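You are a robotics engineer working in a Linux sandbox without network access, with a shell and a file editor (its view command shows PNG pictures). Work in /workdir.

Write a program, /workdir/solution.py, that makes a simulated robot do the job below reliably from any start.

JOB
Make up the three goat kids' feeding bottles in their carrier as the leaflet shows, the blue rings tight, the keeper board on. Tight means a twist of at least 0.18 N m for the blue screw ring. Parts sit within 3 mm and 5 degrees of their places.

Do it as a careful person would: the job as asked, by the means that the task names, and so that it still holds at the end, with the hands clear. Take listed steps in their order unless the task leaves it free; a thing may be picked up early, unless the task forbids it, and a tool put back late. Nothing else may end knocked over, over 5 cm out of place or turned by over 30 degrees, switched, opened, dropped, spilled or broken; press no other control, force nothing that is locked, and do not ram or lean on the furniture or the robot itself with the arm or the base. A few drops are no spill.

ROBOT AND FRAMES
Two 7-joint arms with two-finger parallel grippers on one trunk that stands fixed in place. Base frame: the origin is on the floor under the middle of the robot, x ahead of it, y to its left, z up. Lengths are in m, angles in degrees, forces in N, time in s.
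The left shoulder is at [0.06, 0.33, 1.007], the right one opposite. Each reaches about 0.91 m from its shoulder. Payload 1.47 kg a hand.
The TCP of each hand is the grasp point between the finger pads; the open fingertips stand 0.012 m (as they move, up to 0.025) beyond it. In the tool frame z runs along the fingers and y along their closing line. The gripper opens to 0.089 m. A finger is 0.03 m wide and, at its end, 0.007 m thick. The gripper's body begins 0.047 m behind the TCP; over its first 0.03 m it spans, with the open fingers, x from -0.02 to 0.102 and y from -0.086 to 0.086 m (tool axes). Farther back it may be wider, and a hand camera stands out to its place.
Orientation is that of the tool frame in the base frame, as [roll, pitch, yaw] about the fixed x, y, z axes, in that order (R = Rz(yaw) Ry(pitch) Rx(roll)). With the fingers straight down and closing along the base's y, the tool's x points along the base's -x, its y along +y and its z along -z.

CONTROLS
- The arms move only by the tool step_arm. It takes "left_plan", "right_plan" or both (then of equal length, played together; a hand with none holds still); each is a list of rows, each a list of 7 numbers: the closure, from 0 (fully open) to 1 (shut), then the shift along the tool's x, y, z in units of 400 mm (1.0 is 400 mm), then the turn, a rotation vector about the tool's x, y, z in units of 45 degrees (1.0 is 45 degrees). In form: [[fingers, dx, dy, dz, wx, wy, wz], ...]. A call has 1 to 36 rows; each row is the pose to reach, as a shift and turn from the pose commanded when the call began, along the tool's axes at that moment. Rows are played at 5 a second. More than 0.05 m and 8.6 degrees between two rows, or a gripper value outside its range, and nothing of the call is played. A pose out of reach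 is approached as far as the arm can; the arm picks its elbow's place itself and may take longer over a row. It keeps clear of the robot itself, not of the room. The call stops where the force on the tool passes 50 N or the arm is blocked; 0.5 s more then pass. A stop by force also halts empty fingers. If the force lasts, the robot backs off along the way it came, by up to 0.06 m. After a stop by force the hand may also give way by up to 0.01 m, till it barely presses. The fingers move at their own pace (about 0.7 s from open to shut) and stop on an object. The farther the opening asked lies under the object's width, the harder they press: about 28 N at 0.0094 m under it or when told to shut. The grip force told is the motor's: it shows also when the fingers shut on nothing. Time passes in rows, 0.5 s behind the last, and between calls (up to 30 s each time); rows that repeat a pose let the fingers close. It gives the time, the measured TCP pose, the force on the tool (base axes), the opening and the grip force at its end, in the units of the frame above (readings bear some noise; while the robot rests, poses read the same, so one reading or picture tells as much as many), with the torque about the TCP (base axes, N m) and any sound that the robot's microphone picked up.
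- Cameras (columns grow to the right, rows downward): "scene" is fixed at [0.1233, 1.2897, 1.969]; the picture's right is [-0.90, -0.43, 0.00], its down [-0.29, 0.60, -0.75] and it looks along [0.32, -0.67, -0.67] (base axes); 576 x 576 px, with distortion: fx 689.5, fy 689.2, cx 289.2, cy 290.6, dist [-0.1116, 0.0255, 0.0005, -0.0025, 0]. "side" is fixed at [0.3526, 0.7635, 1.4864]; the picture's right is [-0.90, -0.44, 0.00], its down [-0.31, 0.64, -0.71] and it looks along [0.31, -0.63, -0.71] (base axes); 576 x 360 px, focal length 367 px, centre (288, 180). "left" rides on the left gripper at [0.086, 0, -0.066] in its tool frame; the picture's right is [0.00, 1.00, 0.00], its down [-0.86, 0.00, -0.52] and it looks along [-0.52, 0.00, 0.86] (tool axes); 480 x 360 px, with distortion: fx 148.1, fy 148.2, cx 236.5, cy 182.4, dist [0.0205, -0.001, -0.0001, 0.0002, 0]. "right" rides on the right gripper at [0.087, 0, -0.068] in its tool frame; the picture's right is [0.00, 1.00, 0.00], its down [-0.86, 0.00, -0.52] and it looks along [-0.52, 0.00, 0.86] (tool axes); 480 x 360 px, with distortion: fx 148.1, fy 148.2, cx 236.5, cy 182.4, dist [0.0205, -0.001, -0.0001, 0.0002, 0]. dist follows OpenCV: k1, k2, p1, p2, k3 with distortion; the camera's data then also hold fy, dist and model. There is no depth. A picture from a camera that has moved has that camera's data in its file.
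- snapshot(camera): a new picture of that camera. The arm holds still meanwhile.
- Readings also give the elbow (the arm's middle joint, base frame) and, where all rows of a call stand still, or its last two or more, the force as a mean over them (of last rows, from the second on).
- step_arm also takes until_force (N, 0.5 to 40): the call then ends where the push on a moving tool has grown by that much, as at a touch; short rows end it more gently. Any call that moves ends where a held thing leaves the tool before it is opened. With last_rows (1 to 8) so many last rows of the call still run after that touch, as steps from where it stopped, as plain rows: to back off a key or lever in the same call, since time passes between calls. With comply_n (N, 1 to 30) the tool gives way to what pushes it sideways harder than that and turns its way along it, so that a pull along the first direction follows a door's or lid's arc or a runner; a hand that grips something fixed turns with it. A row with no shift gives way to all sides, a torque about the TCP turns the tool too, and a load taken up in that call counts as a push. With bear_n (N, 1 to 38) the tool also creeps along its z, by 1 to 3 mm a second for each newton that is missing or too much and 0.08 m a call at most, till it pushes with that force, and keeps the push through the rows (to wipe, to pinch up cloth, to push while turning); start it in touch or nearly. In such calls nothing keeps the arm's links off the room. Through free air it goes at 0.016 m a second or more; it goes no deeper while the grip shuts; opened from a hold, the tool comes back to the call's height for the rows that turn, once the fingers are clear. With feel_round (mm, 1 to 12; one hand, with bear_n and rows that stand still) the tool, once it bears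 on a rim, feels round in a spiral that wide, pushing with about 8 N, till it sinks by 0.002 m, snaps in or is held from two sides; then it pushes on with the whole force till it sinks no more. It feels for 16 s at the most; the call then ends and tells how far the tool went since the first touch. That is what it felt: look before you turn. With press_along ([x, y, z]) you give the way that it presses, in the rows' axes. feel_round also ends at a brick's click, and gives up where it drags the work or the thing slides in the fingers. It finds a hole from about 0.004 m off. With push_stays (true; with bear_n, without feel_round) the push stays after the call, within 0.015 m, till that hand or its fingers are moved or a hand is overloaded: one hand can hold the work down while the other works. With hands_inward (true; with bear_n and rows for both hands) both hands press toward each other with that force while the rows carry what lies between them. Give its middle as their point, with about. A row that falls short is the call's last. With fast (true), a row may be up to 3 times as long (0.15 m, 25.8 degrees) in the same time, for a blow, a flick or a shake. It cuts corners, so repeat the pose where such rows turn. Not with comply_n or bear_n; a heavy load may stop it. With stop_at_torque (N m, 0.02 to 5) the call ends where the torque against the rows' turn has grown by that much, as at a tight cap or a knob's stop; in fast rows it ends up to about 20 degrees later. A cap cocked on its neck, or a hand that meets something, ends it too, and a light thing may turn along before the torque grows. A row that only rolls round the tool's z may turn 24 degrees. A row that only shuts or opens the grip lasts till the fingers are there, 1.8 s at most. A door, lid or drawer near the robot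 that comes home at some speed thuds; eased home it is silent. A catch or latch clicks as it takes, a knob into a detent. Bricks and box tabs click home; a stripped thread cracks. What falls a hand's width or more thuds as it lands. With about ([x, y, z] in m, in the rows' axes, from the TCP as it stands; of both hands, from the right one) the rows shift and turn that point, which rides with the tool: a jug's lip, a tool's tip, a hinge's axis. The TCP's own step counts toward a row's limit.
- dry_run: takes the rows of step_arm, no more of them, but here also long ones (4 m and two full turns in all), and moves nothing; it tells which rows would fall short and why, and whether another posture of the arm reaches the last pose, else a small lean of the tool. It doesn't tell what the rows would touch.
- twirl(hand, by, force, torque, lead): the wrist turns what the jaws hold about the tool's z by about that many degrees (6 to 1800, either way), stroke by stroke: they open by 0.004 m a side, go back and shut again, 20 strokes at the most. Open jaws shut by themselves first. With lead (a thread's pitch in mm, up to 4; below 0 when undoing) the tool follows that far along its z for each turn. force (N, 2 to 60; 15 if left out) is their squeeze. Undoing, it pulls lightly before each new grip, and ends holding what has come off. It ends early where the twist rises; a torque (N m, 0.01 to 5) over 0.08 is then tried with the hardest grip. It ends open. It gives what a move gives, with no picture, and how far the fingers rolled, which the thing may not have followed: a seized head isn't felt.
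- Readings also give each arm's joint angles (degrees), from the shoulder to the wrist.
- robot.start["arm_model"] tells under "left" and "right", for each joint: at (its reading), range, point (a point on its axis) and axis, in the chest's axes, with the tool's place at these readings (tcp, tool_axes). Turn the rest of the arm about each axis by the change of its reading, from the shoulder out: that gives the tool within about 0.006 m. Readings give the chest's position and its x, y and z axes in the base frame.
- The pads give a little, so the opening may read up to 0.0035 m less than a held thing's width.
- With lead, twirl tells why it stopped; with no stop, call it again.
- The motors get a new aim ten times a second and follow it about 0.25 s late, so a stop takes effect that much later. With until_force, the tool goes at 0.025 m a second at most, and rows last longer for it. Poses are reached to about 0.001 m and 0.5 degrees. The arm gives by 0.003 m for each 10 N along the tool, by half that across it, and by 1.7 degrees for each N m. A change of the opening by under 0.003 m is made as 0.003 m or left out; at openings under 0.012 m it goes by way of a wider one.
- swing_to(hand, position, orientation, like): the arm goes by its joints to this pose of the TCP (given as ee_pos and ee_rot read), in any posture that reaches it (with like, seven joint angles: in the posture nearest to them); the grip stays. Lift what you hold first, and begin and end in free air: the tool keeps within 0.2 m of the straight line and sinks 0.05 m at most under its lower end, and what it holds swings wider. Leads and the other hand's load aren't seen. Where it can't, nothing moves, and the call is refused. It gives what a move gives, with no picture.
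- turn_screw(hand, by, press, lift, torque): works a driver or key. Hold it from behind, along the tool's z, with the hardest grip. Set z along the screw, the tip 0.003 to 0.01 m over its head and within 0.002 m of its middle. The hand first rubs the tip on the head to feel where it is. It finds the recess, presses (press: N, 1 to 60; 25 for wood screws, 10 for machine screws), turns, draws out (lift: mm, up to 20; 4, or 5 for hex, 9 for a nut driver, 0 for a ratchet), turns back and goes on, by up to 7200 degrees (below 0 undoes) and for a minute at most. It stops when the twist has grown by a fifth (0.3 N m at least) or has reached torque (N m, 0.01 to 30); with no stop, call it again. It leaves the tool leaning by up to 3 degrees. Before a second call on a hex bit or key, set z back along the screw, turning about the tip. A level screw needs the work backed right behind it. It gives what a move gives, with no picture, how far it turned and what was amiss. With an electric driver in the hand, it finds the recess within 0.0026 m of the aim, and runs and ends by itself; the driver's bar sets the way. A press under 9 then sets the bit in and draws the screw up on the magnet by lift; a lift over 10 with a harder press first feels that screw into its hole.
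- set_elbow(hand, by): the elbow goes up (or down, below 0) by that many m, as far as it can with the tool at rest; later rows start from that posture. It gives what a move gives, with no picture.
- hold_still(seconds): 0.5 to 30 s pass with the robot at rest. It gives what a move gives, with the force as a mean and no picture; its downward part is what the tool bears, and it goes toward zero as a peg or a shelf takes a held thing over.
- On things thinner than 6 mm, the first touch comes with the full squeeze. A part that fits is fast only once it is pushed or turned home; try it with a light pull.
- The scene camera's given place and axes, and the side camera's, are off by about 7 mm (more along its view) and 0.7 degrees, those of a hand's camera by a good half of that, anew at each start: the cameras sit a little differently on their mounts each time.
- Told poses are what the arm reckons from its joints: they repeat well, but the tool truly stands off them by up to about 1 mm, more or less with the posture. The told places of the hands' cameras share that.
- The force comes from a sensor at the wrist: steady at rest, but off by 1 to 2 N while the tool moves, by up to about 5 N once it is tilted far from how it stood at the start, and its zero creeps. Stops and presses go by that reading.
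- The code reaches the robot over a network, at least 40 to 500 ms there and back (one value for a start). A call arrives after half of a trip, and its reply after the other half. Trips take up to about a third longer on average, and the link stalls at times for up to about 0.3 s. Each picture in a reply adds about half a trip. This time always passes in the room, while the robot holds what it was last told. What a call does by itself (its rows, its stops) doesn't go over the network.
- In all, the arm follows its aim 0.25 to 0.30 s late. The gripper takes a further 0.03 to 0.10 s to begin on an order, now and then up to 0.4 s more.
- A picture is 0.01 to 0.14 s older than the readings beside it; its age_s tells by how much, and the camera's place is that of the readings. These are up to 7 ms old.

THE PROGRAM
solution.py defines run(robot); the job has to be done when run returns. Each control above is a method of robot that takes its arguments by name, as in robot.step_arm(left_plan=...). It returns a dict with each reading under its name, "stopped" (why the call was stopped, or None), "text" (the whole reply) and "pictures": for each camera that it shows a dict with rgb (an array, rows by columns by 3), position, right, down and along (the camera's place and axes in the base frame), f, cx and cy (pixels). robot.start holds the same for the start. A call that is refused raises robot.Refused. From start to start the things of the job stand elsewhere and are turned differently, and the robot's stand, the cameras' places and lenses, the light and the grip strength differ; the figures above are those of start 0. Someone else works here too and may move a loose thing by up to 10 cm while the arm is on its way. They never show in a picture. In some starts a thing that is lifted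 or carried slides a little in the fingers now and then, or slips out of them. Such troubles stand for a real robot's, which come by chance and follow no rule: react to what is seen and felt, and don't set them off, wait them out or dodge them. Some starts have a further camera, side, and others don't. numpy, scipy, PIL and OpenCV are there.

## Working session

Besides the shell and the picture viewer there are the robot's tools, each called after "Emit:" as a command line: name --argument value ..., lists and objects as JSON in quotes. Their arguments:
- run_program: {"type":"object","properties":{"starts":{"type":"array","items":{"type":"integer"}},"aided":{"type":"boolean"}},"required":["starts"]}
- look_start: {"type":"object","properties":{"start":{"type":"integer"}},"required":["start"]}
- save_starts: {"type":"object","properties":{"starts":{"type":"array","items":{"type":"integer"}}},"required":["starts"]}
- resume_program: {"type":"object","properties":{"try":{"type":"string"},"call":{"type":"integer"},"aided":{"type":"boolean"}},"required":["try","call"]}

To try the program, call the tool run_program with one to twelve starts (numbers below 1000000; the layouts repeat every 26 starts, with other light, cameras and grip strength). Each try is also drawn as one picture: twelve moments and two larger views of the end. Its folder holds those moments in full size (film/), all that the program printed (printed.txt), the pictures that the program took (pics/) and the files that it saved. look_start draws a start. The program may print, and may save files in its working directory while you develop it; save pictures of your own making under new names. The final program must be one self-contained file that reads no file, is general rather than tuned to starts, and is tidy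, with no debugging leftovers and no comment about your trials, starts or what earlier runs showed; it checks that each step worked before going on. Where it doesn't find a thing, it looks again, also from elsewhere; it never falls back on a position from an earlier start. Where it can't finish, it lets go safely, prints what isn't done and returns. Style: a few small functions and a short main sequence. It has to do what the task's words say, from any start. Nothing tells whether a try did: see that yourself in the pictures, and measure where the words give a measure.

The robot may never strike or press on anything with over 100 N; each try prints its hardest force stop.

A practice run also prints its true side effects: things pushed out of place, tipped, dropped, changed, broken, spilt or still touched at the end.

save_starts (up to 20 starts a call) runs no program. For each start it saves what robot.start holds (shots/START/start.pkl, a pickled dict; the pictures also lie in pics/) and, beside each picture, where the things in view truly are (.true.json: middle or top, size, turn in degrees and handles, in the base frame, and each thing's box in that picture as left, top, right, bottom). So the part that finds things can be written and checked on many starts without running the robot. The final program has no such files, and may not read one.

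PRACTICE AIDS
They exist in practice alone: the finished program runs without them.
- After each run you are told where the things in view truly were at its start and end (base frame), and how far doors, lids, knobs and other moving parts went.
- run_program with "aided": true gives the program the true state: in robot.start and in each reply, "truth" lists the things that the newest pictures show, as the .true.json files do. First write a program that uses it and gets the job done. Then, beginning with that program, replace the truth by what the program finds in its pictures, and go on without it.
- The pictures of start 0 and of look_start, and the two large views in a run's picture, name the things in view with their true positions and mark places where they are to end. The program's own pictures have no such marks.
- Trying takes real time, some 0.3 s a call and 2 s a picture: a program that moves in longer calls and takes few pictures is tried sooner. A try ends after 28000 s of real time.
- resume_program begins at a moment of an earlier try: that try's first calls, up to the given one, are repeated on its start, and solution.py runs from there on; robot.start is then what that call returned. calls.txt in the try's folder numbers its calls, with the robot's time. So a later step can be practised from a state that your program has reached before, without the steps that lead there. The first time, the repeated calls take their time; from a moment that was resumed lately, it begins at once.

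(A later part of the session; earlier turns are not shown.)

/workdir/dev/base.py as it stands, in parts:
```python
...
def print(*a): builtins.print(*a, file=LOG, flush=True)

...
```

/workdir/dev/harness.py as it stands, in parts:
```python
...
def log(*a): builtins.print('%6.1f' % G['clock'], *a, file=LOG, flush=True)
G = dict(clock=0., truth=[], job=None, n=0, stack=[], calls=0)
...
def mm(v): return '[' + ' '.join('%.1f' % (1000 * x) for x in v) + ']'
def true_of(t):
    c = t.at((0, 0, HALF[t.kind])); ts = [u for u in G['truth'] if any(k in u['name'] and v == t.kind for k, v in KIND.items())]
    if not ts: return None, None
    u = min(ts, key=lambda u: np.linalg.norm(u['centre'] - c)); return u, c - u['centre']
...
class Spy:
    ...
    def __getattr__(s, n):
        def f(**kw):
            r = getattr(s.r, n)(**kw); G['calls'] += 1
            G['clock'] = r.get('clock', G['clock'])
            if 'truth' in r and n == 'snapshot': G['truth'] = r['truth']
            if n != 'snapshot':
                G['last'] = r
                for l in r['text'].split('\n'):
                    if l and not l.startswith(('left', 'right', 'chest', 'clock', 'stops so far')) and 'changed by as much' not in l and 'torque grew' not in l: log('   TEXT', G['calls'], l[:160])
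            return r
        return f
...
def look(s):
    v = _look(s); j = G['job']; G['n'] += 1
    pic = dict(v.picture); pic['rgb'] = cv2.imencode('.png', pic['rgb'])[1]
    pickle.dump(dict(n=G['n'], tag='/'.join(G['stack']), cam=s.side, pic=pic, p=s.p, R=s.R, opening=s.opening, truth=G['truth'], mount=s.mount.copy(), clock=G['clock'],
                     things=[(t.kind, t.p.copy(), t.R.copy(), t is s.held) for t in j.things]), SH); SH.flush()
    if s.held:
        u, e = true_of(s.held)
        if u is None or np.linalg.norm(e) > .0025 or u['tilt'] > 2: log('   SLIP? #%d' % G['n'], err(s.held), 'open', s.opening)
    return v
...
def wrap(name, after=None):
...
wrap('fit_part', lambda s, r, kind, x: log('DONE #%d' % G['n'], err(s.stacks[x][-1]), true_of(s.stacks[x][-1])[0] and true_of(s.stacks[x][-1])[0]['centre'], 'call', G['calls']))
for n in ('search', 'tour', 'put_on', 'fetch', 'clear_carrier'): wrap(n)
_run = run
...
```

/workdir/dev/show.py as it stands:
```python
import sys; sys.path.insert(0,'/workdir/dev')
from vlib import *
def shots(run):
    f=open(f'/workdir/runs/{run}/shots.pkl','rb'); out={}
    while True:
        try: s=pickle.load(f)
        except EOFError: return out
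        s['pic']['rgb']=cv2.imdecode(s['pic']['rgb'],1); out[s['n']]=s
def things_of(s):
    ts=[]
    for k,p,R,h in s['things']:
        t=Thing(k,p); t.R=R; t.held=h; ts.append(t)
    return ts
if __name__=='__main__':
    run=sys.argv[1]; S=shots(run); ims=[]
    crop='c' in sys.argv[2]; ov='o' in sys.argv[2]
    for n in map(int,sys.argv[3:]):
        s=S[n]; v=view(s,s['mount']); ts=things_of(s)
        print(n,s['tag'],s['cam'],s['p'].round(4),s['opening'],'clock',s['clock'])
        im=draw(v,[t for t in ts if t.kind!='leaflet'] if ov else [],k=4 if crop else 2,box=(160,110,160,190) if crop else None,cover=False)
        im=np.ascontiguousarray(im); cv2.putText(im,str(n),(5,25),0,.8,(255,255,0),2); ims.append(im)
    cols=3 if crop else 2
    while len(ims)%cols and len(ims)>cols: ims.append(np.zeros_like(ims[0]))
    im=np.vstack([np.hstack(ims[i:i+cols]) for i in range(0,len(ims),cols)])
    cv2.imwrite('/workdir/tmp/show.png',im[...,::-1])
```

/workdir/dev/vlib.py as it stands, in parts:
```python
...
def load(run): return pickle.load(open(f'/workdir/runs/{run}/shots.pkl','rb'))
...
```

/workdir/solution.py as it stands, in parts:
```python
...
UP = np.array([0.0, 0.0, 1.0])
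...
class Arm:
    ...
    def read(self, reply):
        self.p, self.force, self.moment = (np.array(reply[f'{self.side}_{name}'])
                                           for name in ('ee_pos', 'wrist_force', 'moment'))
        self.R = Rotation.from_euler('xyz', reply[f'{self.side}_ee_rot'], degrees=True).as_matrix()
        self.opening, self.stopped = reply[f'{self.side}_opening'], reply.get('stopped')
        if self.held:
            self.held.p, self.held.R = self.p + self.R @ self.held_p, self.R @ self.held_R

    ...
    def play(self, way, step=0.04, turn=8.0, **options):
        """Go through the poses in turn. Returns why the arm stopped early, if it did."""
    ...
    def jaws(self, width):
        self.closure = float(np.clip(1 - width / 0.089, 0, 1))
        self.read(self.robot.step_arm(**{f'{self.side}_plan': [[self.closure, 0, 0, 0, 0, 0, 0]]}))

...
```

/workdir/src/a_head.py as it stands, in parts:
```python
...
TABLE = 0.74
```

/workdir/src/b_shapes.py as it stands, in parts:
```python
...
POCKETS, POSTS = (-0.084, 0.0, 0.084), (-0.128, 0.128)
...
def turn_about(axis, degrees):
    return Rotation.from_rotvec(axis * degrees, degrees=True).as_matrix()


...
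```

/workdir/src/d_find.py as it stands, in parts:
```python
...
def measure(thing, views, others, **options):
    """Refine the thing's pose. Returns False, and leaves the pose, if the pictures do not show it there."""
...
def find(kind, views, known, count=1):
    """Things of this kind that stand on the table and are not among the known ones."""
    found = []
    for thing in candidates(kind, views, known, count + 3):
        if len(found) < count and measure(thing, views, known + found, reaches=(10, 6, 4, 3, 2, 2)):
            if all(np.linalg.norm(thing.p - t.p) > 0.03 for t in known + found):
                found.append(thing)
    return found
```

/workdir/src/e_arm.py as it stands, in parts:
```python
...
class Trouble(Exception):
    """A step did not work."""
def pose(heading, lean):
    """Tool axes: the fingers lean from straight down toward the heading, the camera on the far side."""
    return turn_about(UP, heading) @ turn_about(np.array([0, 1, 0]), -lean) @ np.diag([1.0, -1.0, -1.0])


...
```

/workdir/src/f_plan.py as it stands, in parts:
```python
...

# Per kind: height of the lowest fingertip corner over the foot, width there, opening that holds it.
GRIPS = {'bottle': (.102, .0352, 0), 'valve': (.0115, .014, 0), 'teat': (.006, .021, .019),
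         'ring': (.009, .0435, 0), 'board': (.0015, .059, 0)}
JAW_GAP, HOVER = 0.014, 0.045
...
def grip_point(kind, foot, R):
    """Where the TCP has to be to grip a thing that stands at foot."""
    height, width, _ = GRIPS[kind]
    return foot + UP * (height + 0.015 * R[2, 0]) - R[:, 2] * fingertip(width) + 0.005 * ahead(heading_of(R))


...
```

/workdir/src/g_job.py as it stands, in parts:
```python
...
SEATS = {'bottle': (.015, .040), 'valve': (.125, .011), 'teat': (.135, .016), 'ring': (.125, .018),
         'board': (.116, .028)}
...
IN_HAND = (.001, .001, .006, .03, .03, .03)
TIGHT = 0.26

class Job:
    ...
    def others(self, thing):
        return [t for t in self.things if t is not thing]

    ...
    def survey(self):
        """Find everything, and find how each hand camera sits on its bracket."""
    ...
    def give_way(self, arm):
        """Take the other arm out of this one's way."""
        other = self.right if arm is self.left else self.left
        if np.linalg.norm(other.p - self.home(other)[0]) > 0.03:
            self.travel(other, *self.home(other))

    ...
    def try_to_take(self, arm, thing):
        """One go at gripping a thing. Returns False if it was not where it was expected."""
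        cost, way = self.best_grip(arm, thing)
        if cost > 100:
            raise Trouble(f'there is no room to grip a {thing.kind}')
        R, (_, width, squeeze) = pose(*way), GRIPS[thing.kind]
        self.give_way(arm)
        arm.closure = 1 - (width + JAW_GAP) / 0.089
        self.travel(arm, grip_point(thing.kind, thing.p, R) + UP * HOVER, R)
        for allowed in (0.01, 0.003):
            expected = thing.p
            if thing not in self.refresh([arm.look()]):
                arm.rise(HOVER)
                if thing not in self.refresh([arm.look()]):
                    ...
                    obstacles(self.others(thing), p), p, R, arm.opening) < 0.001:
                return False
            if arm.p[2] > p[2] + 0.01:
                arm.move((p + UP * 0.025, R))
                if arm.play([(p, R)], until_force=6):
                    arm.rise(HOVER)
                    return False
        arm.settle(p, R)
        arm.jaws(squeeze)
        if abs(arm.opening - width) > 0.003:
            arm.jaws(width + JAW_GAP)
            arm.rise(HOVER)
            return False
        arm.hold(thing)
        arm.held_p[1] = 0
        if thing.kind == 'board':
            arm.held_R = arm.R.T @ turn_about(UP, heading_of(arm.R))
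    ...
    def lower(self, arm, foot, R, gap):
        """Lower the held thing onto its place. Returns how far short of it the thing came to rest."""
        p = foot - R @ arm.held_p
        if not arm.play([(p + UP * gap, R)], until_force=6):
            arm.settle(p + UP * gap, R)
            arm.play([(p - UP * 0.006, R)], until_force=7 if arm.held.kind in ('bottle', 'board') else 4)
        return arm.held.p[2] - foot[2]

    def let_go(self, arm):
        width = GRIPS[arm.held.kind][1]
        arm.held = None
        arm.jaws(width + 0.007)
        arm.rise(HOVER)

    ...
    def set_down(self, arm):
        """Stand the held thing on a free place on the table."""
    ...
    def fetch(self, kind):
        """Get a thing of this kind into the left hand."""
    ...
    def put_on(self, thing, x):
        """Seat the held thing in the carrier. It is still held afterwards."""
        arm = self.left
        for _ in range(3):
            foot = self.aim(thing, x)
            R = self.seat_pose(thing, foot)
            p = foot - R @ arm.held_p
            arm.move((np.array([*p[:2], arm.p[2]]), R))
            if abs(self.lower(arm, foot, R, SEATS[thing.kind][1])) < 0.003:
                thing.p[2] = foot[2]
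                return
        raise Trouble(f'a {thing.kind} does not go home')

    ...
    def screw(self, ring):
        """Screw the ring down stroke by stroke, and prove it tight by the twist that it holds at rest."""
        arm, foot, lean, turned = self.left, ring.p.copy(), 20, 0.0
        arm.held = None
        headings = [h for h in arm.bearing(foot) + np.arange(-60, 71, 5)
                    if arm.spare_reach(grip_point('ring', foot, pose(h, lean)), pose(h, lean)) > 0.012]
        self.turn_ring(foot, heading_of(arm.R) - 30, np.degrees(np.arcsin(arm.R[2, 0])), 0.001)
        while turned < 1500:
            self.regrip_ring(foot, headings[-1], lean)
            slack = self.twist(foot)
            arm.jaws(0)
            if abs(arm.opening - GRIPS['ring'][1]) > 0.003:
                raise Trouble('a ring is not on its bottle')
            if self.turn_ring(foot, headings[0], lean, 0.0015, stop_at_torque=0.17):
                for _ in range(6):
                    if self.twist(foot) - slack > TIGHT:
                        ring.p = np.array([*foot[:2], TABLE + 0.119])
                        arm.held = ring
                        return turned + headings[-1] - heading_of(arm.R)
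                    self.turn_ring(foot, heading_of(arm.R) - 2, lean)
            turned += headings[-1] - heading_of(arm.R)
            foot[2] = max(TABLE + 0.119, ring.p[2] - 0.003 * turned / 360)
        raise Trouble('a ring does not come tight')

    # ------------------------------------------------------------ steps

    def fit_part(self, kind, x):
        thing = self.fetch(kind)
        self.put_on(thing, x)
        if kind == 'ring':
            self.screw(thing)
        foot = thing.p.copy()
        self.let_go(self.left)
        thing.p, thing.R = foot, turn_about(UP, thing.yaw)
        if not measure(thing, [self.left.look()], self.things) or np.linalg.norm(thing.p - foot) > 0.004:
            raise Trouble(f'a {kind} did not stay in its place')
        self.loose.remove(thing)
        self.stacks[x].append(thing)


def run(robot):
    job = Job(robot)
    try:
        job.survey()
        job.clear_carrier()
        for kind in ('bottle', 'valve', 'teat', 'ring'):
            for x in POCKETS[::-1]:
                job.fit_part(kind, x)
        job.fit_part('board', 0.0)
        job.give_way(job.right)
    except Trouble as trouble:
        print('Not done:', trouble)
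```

View /workdir/tmp/show.png

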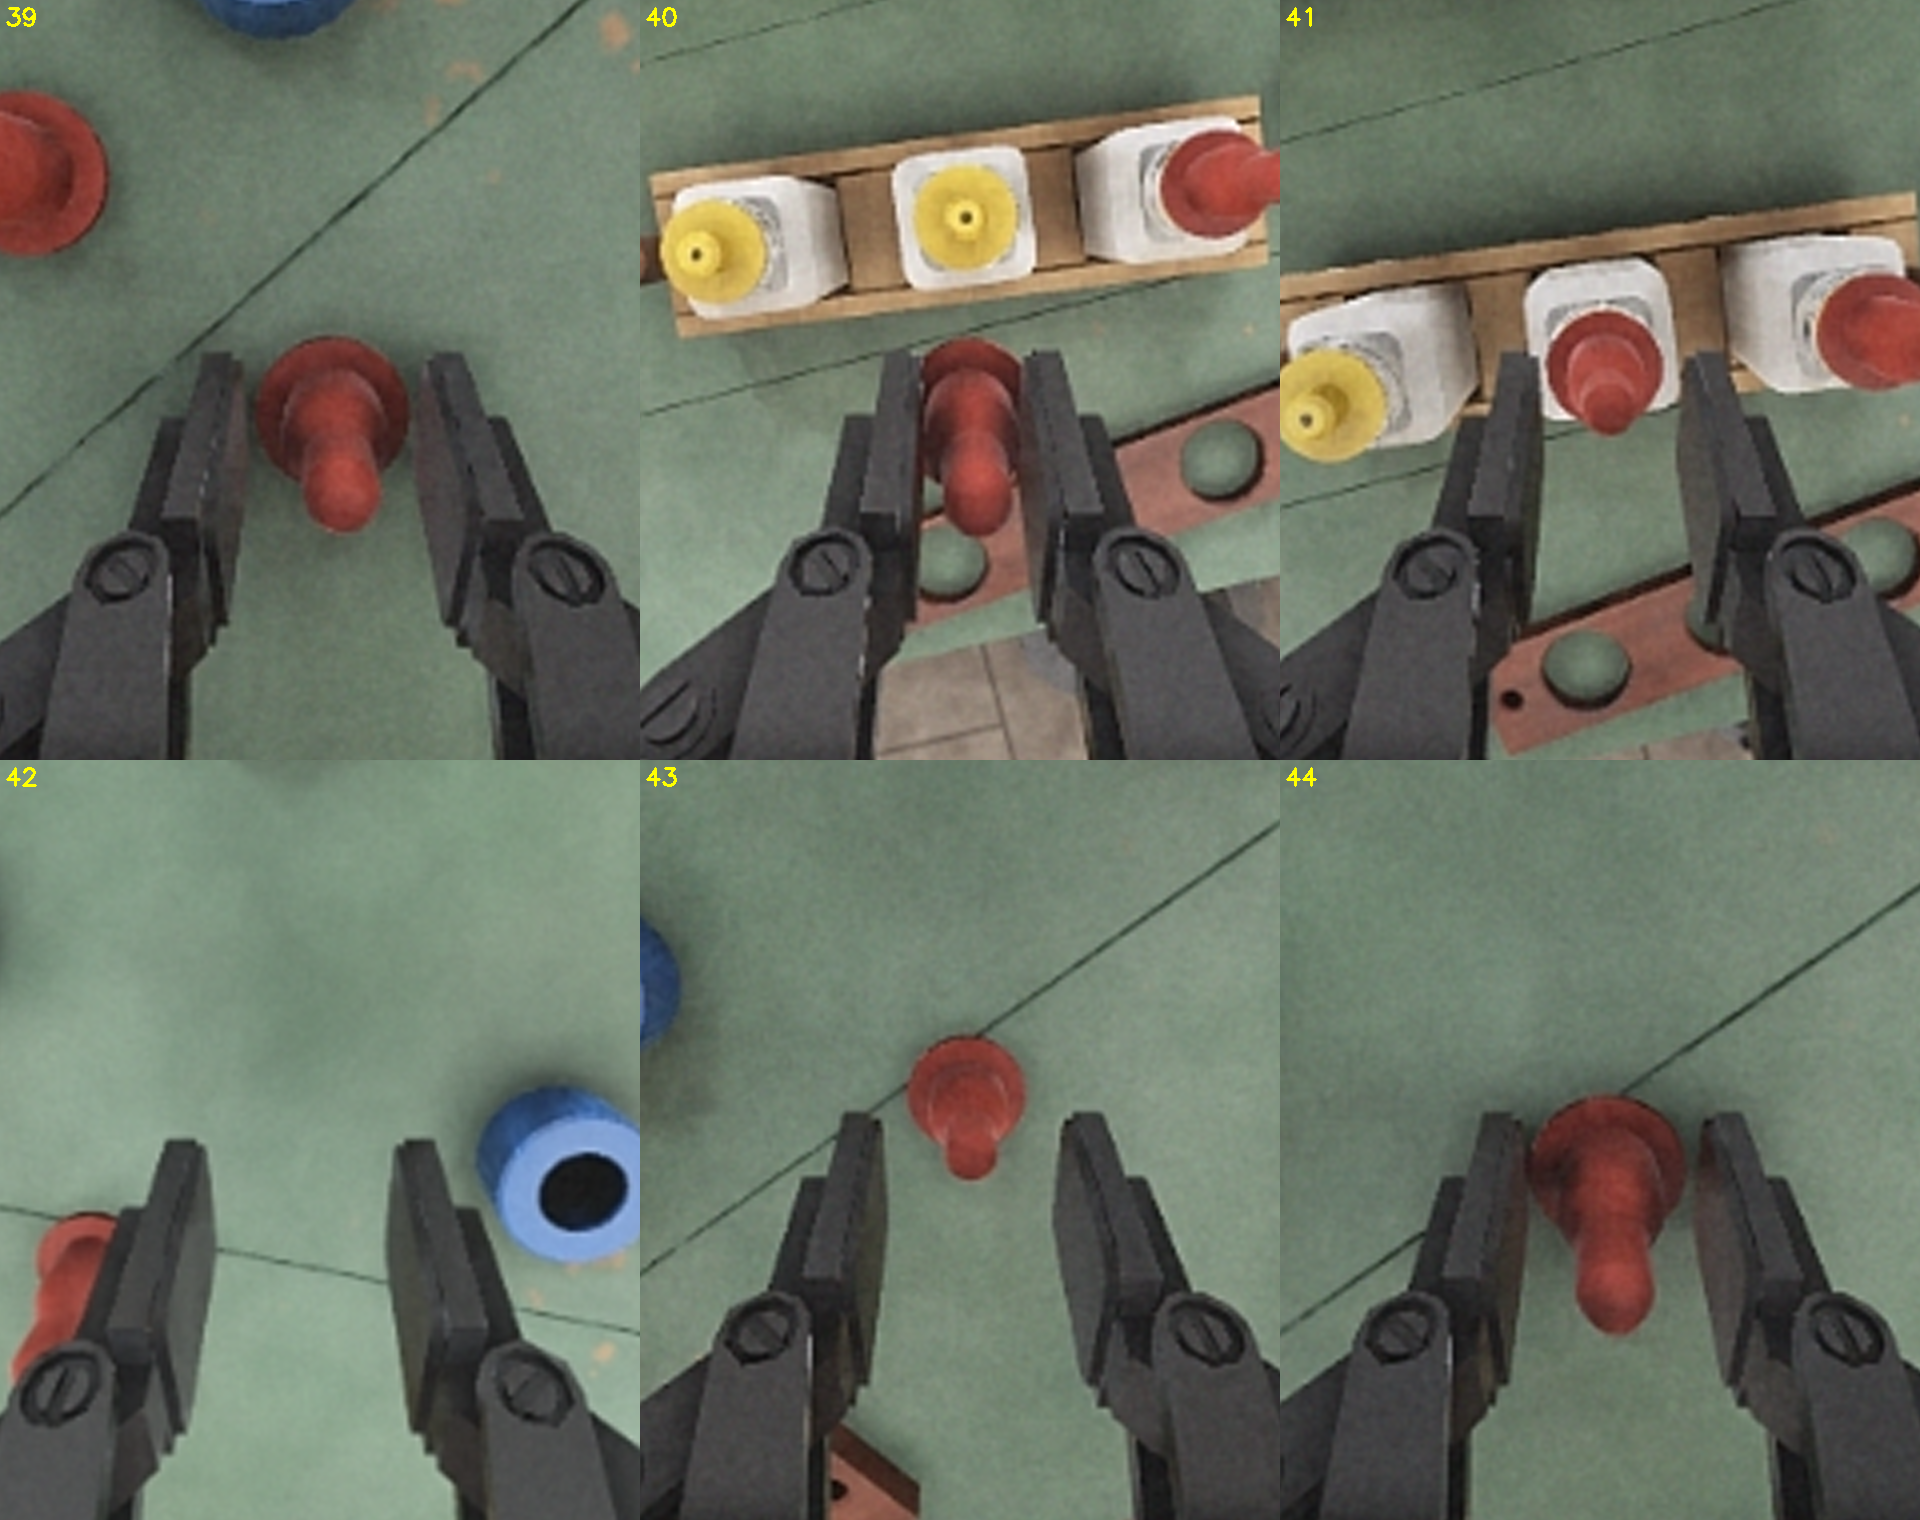

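```bash
cd /workdir && cat > dev/x1.py <<'EOF'

def run(robot):
    a = Arm(robot, 'left'); a.closure = 1 - a.opening / .089
    out = open('log.txt', 'w')
    def say(tag):
        r = robot.hold_still(seconds=0.5); a.read(r)
        t = [u for u in robot.snapshot(camera='left')['truth'] if 'teat' in u['name'] and np.hypot(*(np.array(u['centre'][:2]) - a.p[:2])) < .04]
        print(tag, 'z %.4f' % a.p[2], 'open', a.opening, 'grip', r['left_grip_force'], 'f', a.force, [(u['centre'], u['tilt']) for u in t], file=out, flush=True)
    p0, R = a.p.copy(), a.R.copy()
    say('start')
    for dz, widths in ((0, (.019, .017, .015, .012, 0)), (.007, (.017, .015, 0)), (.022, (.009, .006, 0))):
        for w in widths:
            a.play([(p0 + UP * dz, R)] * 2)
            a.jaws(w); print('  stop', a.stopped, file=out); say('dz %.3f ask %.3f' % (dz, w))
            s = a.play([(p0 + UP * (dz + .015), R)] * 2); print('  stop', s, file=out); say('   up')
            a.play([(p0 + UP * dz, R)] * 2)
            a.jaws(.035)
EOF
cat src/[a-f]*.py dev/x1.py > solution.py
```

```text
(no output)
```

Emit:
resume_program --try "014_start1" --call 184 --aided true

```text
start 1: the program ran to its end; ended at 358 s after 101 calls; force stops 0; side effects: none; picture: runs/015_start1/film.png
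truly, at the start (base frame, m): wooden bottle carrier middle [0.75, 0.152, 0.807], turned -97.0 degrees; square feeding bottle middle [0.625, 0.331, 0.799], turned -77.0 degrees; yellow flow valve middle [0.652, -0.133, 0.751], turned -82.0 degrees; red rubber teat middle [0.668, -0.068, 0.764], turned -86.0 degrees; square feeding bottle middle [0.661, 0.528, 0.799], turned -60.0 degrees; yellow flow valve middle [0.582, -0.092, 0.751], turned -123.0 degrees; red rubber teat middle [0.739, -0.176, 0.764], turned -96.0 degrees; square feeding bottle middle [0.746, 0.366, 0.799], turned -94.0 degrees; yellow flow valve middle [0.586, -0.217, 0.751], turned -80.0 degrees; red rubber teat middle [0.655, -0.191, 0.764], turned -92.0 degrees; dark keeper board middle [0.571, 0.125, 0.746], turned -83.0 degrees; blue screw ring middle [0.764, -0.061, 0.751], turned 30.0 degrees; blue screw ring middle [0.866, -0.152, 0.751], turned 3.0 degrees; blue screw ring middle [0.741, -0.251, 0.751], turned -7.0 degrees
truly, at the end (base frame, m): wooden bottle carrier middle [0.75, 0.152, 0.807], turned -97.0 degrees; square feeding bottle middle [0.739, 0.069, 0.814], turned -97.0 degrees; yellow flow valve middle [0.75, 0.151, 0.876], turned -60.0 degrees; red rubber teat middle [0.74, 0.069, 0.899], turned -74.0 degrees; square feeding bottle middle [0.75, 0.151, 0.814], turned -98.0 degrees; yellow flow valve middle [0.74, 0.069, 0.876], turned -106.0 degrees; red rubber teat middle [0.672, -0.123, 0.764], turned -95.0 degrees; square feeding bottle middle [0.76, 0.236, 0.814], turned -97.0 degrees; yellow flow valve middle [0.76, 0.236, 0.876], turned -42.0 degrees; red rubber teat middle [0.75, 0.151, 0.899], turned -66.0 degrees; dark keeper board middle [0.571, 0.125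, 0.746], turned -83.0 degrees; blue screw ring middle [0.764, -0.061, 0.751], turned 30.0 degrees; blue screw ring middle [0.866, -0.152, 0.751], turned 3.0 degrees; blue screw ring middle [0.741, -0.251, 0.751], turned -7.0 degrees; bottle leaflet middle [1.03, 0.15, 0.873], turned -97.0 degrees
```

```bash
cd /workdir && cat $(ls -d runs/* | tail -1)/log.txt | cut -c1-170
```

```text
start z 0.7734 open 0.0352 grip 0.0 f [ 0.5  0.2 -0.4] [([0.675, -0.124, 0.764], 0)]
  stop None
dz 0.000 ask 0.019 z 0.7734 open 0.0199 grip 5.4 f [ 0.8  0.2 -0.3] [([0.675, -0.124, 0.764], 0)]
  stop stopped in row 2 (left hand): the held thing left the tool; the commanded pose is now the measured one
   up z 0.7888 open 0.0192 grip 0.1 f [ 0.4 -0.1 -0.5] [([0.676, -0.125, 0.764], 0)]
  stop None
dz 0.000 ask 0.017 z 0.7732 open 0.0184 grip 4.8 f [ 0.2 -0.1 -0.5] [([0.676, -0.124, 0.764], 0)]
  stop None
   up z 0.7880 open 0.0184 grip 4.5 f [ 0.2 -0.2 -0.9] [([0.676, -0.125, 0.779], 1)]
  stop None
dz 0.000 ask 0.015 z 0.7735 open 0.0175 grip 7.2 f [ 0.6 -0.1 -0.8] [([0.675, -0.124, 0.764], 0)]
  stop None
   up z 0.7885 open 0.0175 grip 6.9 f [ 0.3 -0.3 -0.9] [([0.675, -0.124, 0.779], 0)]
  stop None
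dz 0.000 ask 0.012 z 0.7733 open 0.0161 grip 13.2 f [ 0.2 -0.2 -0.5] [([0.675, -0.124, 0.764], 0)]
  stop None
   up z 0.7881 open 0.0161 grip 12.5 f [ 0.4 -0.1 -0.6] [([0.676, -0.125, 0.779], 1)]
  stop None
dz 0.000 ask 0.000 z 0.7733 open 0.0151 grip 21.0 f [ 0.2  0.  -0.6] [([0.675, -0.124, 0.764], 0)]
  stop None
   up z 0.7886 open 0.0151 grip 20.9 f [-0.1 -0.4 -0.6] [([0.674, -0.123, 0.779], 1)]
  stop None
dz 0.007 ask 0.017 z 0.7805 open 0.0184 grip 5.2 f [ 0.4 -0.3 -0.5] [([0.674, -0.123, 0.764], 0)]
  stop None
   up z 0.7951 open 0.018 grip 4.3 f [ 0.2 -0.3 -0.7] [([0.674, -0.124, 0.779], 1)]
  stop None
dz 0.007 ask 0.015 z 0.7804 open 0.0173 grip 6.6 f [ 0.5 -0.4 -0.5] [([0.673, -0.123, 0.764], 0)]
  stop None
   up z 0.7951 open 0.0173 grip 6.6 f [ 0.  -0.1 -0.7] [([0.674, -0.123, 0.779], 0)]
  stop None
dz 0.007 ask 0.000 z 0.7804 open 0.0151 grip 20.6 f [ 0.  -0.1 -0.6] [([0.673, -0.122, 0.764], 1)]
  stop None
   up z 0.7949 open 0.0151 grip 20.9 f [ 0.2  0.  -0.6] [([0.674, -0.123, 0.779], 1)]
  stop None
dz 0.022 ask 0.009 z 0.7952 open 0.0108 grip 4.3 f [ 0.6 -0.2 -0.4] [([0.673, -0.122, 0.764], 0)]
  stop None
   up z 0.8109 open 0.0108 grip 4.4 f [ 0.3 -0.5 -0.8] [([0.673, -0.122, 0.78], 0)]
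  stop None
dz 0.022 ask 0.006 z 0.7961 open 0.0096 grip 10.3 f [ 0.5 -0.1 -0.7] [([0.672, -0.122, 0.764], 0)]
  stop None
   up z 0.8099 open 0.0096 grip 10.3 f [ 0.5 -0.2 -0.5] [([0.672, -0.121, 0.778], 0)]
  stop None
dz 0.022 ask 0.000 z 0.7946 open 0.0092 grip 21.2 f [ 0.4  0.3 -0.4] [([0.672, -0.122, 0.764], 0)]
  stop None
   up z 0.8109 open 0.0092 grip 21.1 f [ 0.3  0.  -0.8] [([0.673, -0.122, 0.781], 1)]
```

```bash
cd /workdir
python3 - <<'EOF'
import pickle, numpy as np
L=pickle.load(open('/workdir/tmp/layouts.pkl','rb'))
print(type(L), list(L.items())[0][1][:1] if isinstance(L,dict) else L[0][:1])
vals=L.values() if isinstance(L,dict) else L
ys=sorted(t['yaw'] for l in vals for t in l if 'feeding' in t['name'])
print(ys)
EOF
ls tmp | head -80
```

```text
<class 'dict'> [{'name': 'wooden bottle carrier', 'centre': [0.729, 0.137, 0.807], 'size': [0.284, 0.078, 0.135], 'yaw': -87.0, 'tilt': 0, 'foot_top_z': [0.74, 0.875], 'box': [224, 122, 296, 226]}]
[-123.0, -113.0, -111.0, -110.0, -109.0, -108.0, -108.0, -107.0, -107.0, -105.0, -104.0, -103.0, -101.0, -101.0, -101.0, -101.0, -100.0, -100.0, -100.0, -98.0, -98.0, -98.0, -98.0, -98.0, -97.0, -97.0, -94.0, -94.0, -93.0, -93.0, -92.0, -91.0, -91.0, -89.0, -89.0, -89.0, -88.0, -88.0, -87.0, -87.0, -86.0, -85.0, -85.0, -85.0, -83.0, -83.0, -82.0, -82.0, -81.0, -81.0, -80.0, -79.0, -79.0, -79.0, -78.0, -77.0, -76.0, -75.0, -75.0, -74.0, -71.0, -71.0, -71.0, -66.0, -64.0, -63.0, -63.0, -60.0, -60.0, -60.0, -59.0, -59.0, -58.0, -55.0, -54.0, -54.0, -53.0, -51.0]
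a.png
b.png
layouts.pkl
m0.png
m1.png
m2.png
mounts.pkl
show.png
stats.py
```

View /workdir/runs/014_start9/film.png

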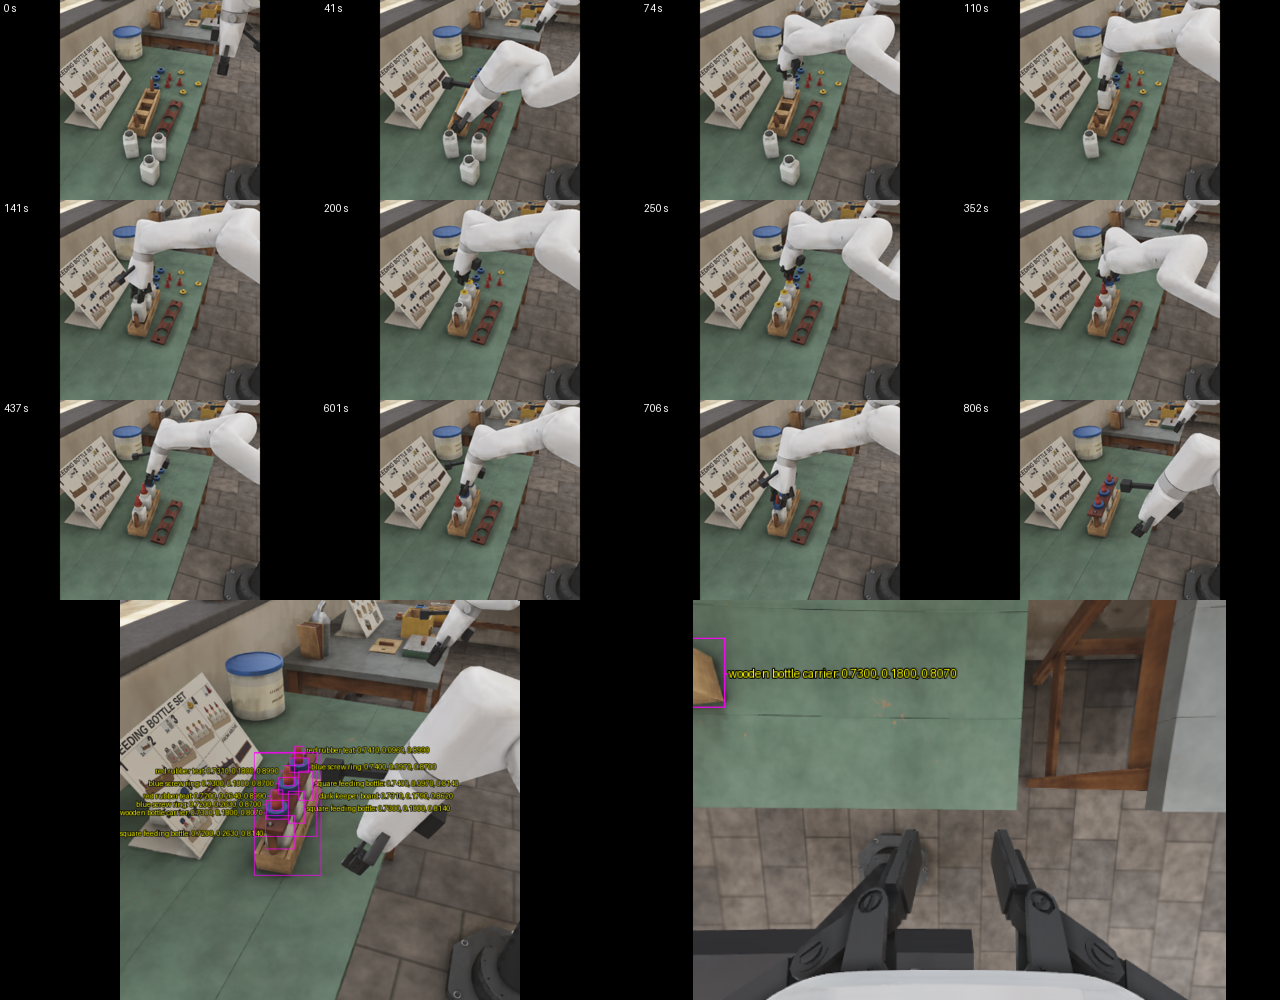

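```bash
cd /workdir && python3 - <<'EOF'
import re
def sub(f, a, b, n=1):
    s=open(f).read(); assert s.count(a)>=1, (f,a); open(f,'w').write(s.replace(a,b))
f='src/f_plan.py'
sub(f,'''# Per kind: height of the lowest fingertip corner over the foot, width there, opening that holds it.
GRIPS = {'bottle': (.102, .0352, 0), 'valve': (.0115, .014, 0), 'teat': (.006, .021, .019),
         'ring': (.009, .0435, 0), 'board': (.0015, .059, 0)}''','''# Per kind: height of the lowest fingertip corner over the foot, and the width that the jaws close on.
GRIPS = {'bottle': (.102, .0352), 'valve': (.0115, .014), 'teat': (.024, .0105), 'ring': (.009, .0435),
         'board': (.0015, .059)}''')
sub(f,"height, width, _ = GRIPS[kind]","height, width = GRIPS[kind]")
f='src/d_find.py'
sub(f,'''                found.append(thing)
    return found
''','''                found.append(thing)
            if kind == 'bottle':
                thing.R = turn_about(UP, (thing.yaw + 135) % 90 - 135)
    return found
''')
f='src/g_job.py'
sub(f,"R, (_, width, squeeze) = pose(*way), GRIPS[thing.kind]","R, width = pose(*way), GRIPS[thing.kind][1]")
sub(f,"arm.jaws(squeeze)","arm.jaws(0)")
sub(f,"if abs(self.lower(arm, foot, R, SEATS[thing.kind][1])) < 0.003:","if -0.005 < self.lower(arm, foot, R, SEATS[thing.kind][1]) < SLIDE:")
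sub(f,"TIGHT = 0.26","ON_SEAT = (.004, .004, .006, .05, .05, .2)\nSLIDE, TIGHT = 0.0095, 0.26")
s=open(f).read()
i=s.index("    # ------------------------------------------------------------ steps")
s=s[:i]+'''    # ------------------------------------------------------------ steps

    def sits(self, thing):
        """Look whether a thing that was let go sits where it was put."""
        view, trial = self.left.look(), copy.copy(thing)
        if not measure(trial, [view], self.others(thing), freedom=ON_SEAT):
            return False
        return np.linalg.norm(trial.p - thing.p) < 0.005 and measure(thing, [view], self.things)

    def fit_part(self, kind, x):
        thing = self.fetch(kind)
        self.put_on(thing, x)
        if kind == 'ring':
            self.screw(thing)
        foot = thing.p.copy()
        self.let_go(self.left)
        thing.p, thing.R = foot, turn_about(UP, thing.yaw)
        if not self.sits(thing):
            raise Trouble(f'a {kind} did not stay in its place')
        self.loose.remove(thing)
        self.stacks[x].append(thing)

    def empty_hands(self):
        """Put down what is still held. What has slipped out is expected on the table below."""
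        for arm in (self.left, self.right):
            thing = arm.held
            if thing and arm.opening > GRIPS[thing.kind][1] - 0.004:
                self.set_down(arm)
            elif thing:
                self.let_go(arm)
                thing.p, thing.R = np.array([*thing.p[:2], TABLE]), turn_about(UP, thing.yaw)

    def persist(self, step, *arguments):
        for tries_left in range(4, -1, -1):
            try:
                self.empty_hands()
                return step(*arguments)
            except Trouble:
                if not tries_left:
                    raise


def run(robot):
    job = Job(robot)
    try:
        job.survey()
        job.persist(job.clear_carrier)
        for kind in ('bottle', 'valve', 'teat', 'ring'):
            for x in POCKETS[::-1]:
                job.persist(job.fit_part, kind, x)
        job.persist(job.fit_part, 'board', 0.0)
        job.give_way(job.right)
    except Trouble as trouble:
        print('Not done:', trouble)
'''
open(f,'w').write(s)
f='dev/harness.py'
sub(f,"""log('   TEXT', G['calls'], l[:160])
""","""log('   TEXT', G['calls'], '/'.join(G['stack']), l[:90])
                if 'left the tool' in r['text'] or 'thud' in r['text']:
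                    for a in (G['job'].left, G['job'].right):
                        if a.held:
                            s.r.hold_still(seconds=1); G['calls'] += 2; G['truth'] = s.r.snapshot(camera='scene')['truth']
                            log('   DROP', a.side, r[a.side + '_ee_pos'], r[a.side + '_opening'], a.held.kind, true_of(a.held)[0])
""")
sub(f,"for n in ('search',","""def after_sits(s, r, t):
    v = G['view']; u = copy.copy(t); ok = measure(u, [v], s.others(t), freedom=ON_SEAT)
    log('  sits', r, ok, mm(u.p - t.p), 'tilt %.1f' % np.degrees(np.arccos(u.R[2, 2])), 's%.2f' % u.support, true_of(t)[0] and (true_of(t)[0]['centre'], true_of(t)[0]['tilt']))
wrap('sits', after_sits)
for n in ('empty_hands', 'search',""")
sub(f,"j = G['job']; G['n'] += 1","j = G['job']; G['n'] += 1; G['view'] = v")
EOF
cat > dev/brief <<'EOF'
#!/bin/bash
# dev/brief RUNPREFIX : only the unusual lines
cd /workdir; for d in runs/$1*; do echo "== $d $(grep -c DONE $d/log.txt) done"; grep -E "TEXT|DROP|SLIP|TROUBLE|Error|line |END|False|set_down|screwed|lower short (-[2-9]|[2-9]|[1-9][0-9])" $d/log.txt | grep -v "TROUBLE in \(fetch\|fit_part\|put_on\|try_to_take\).*\(stopped\)XX" | sed -E 's/ q\[[^]]*\]//; s/(screwed [0-9]+)\.[0-9]*/\1/' | cut -c1-${W:-190}; done
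EOF
chmod +x dev/brief; dev/mk h
```

```text
948 solution.py
```

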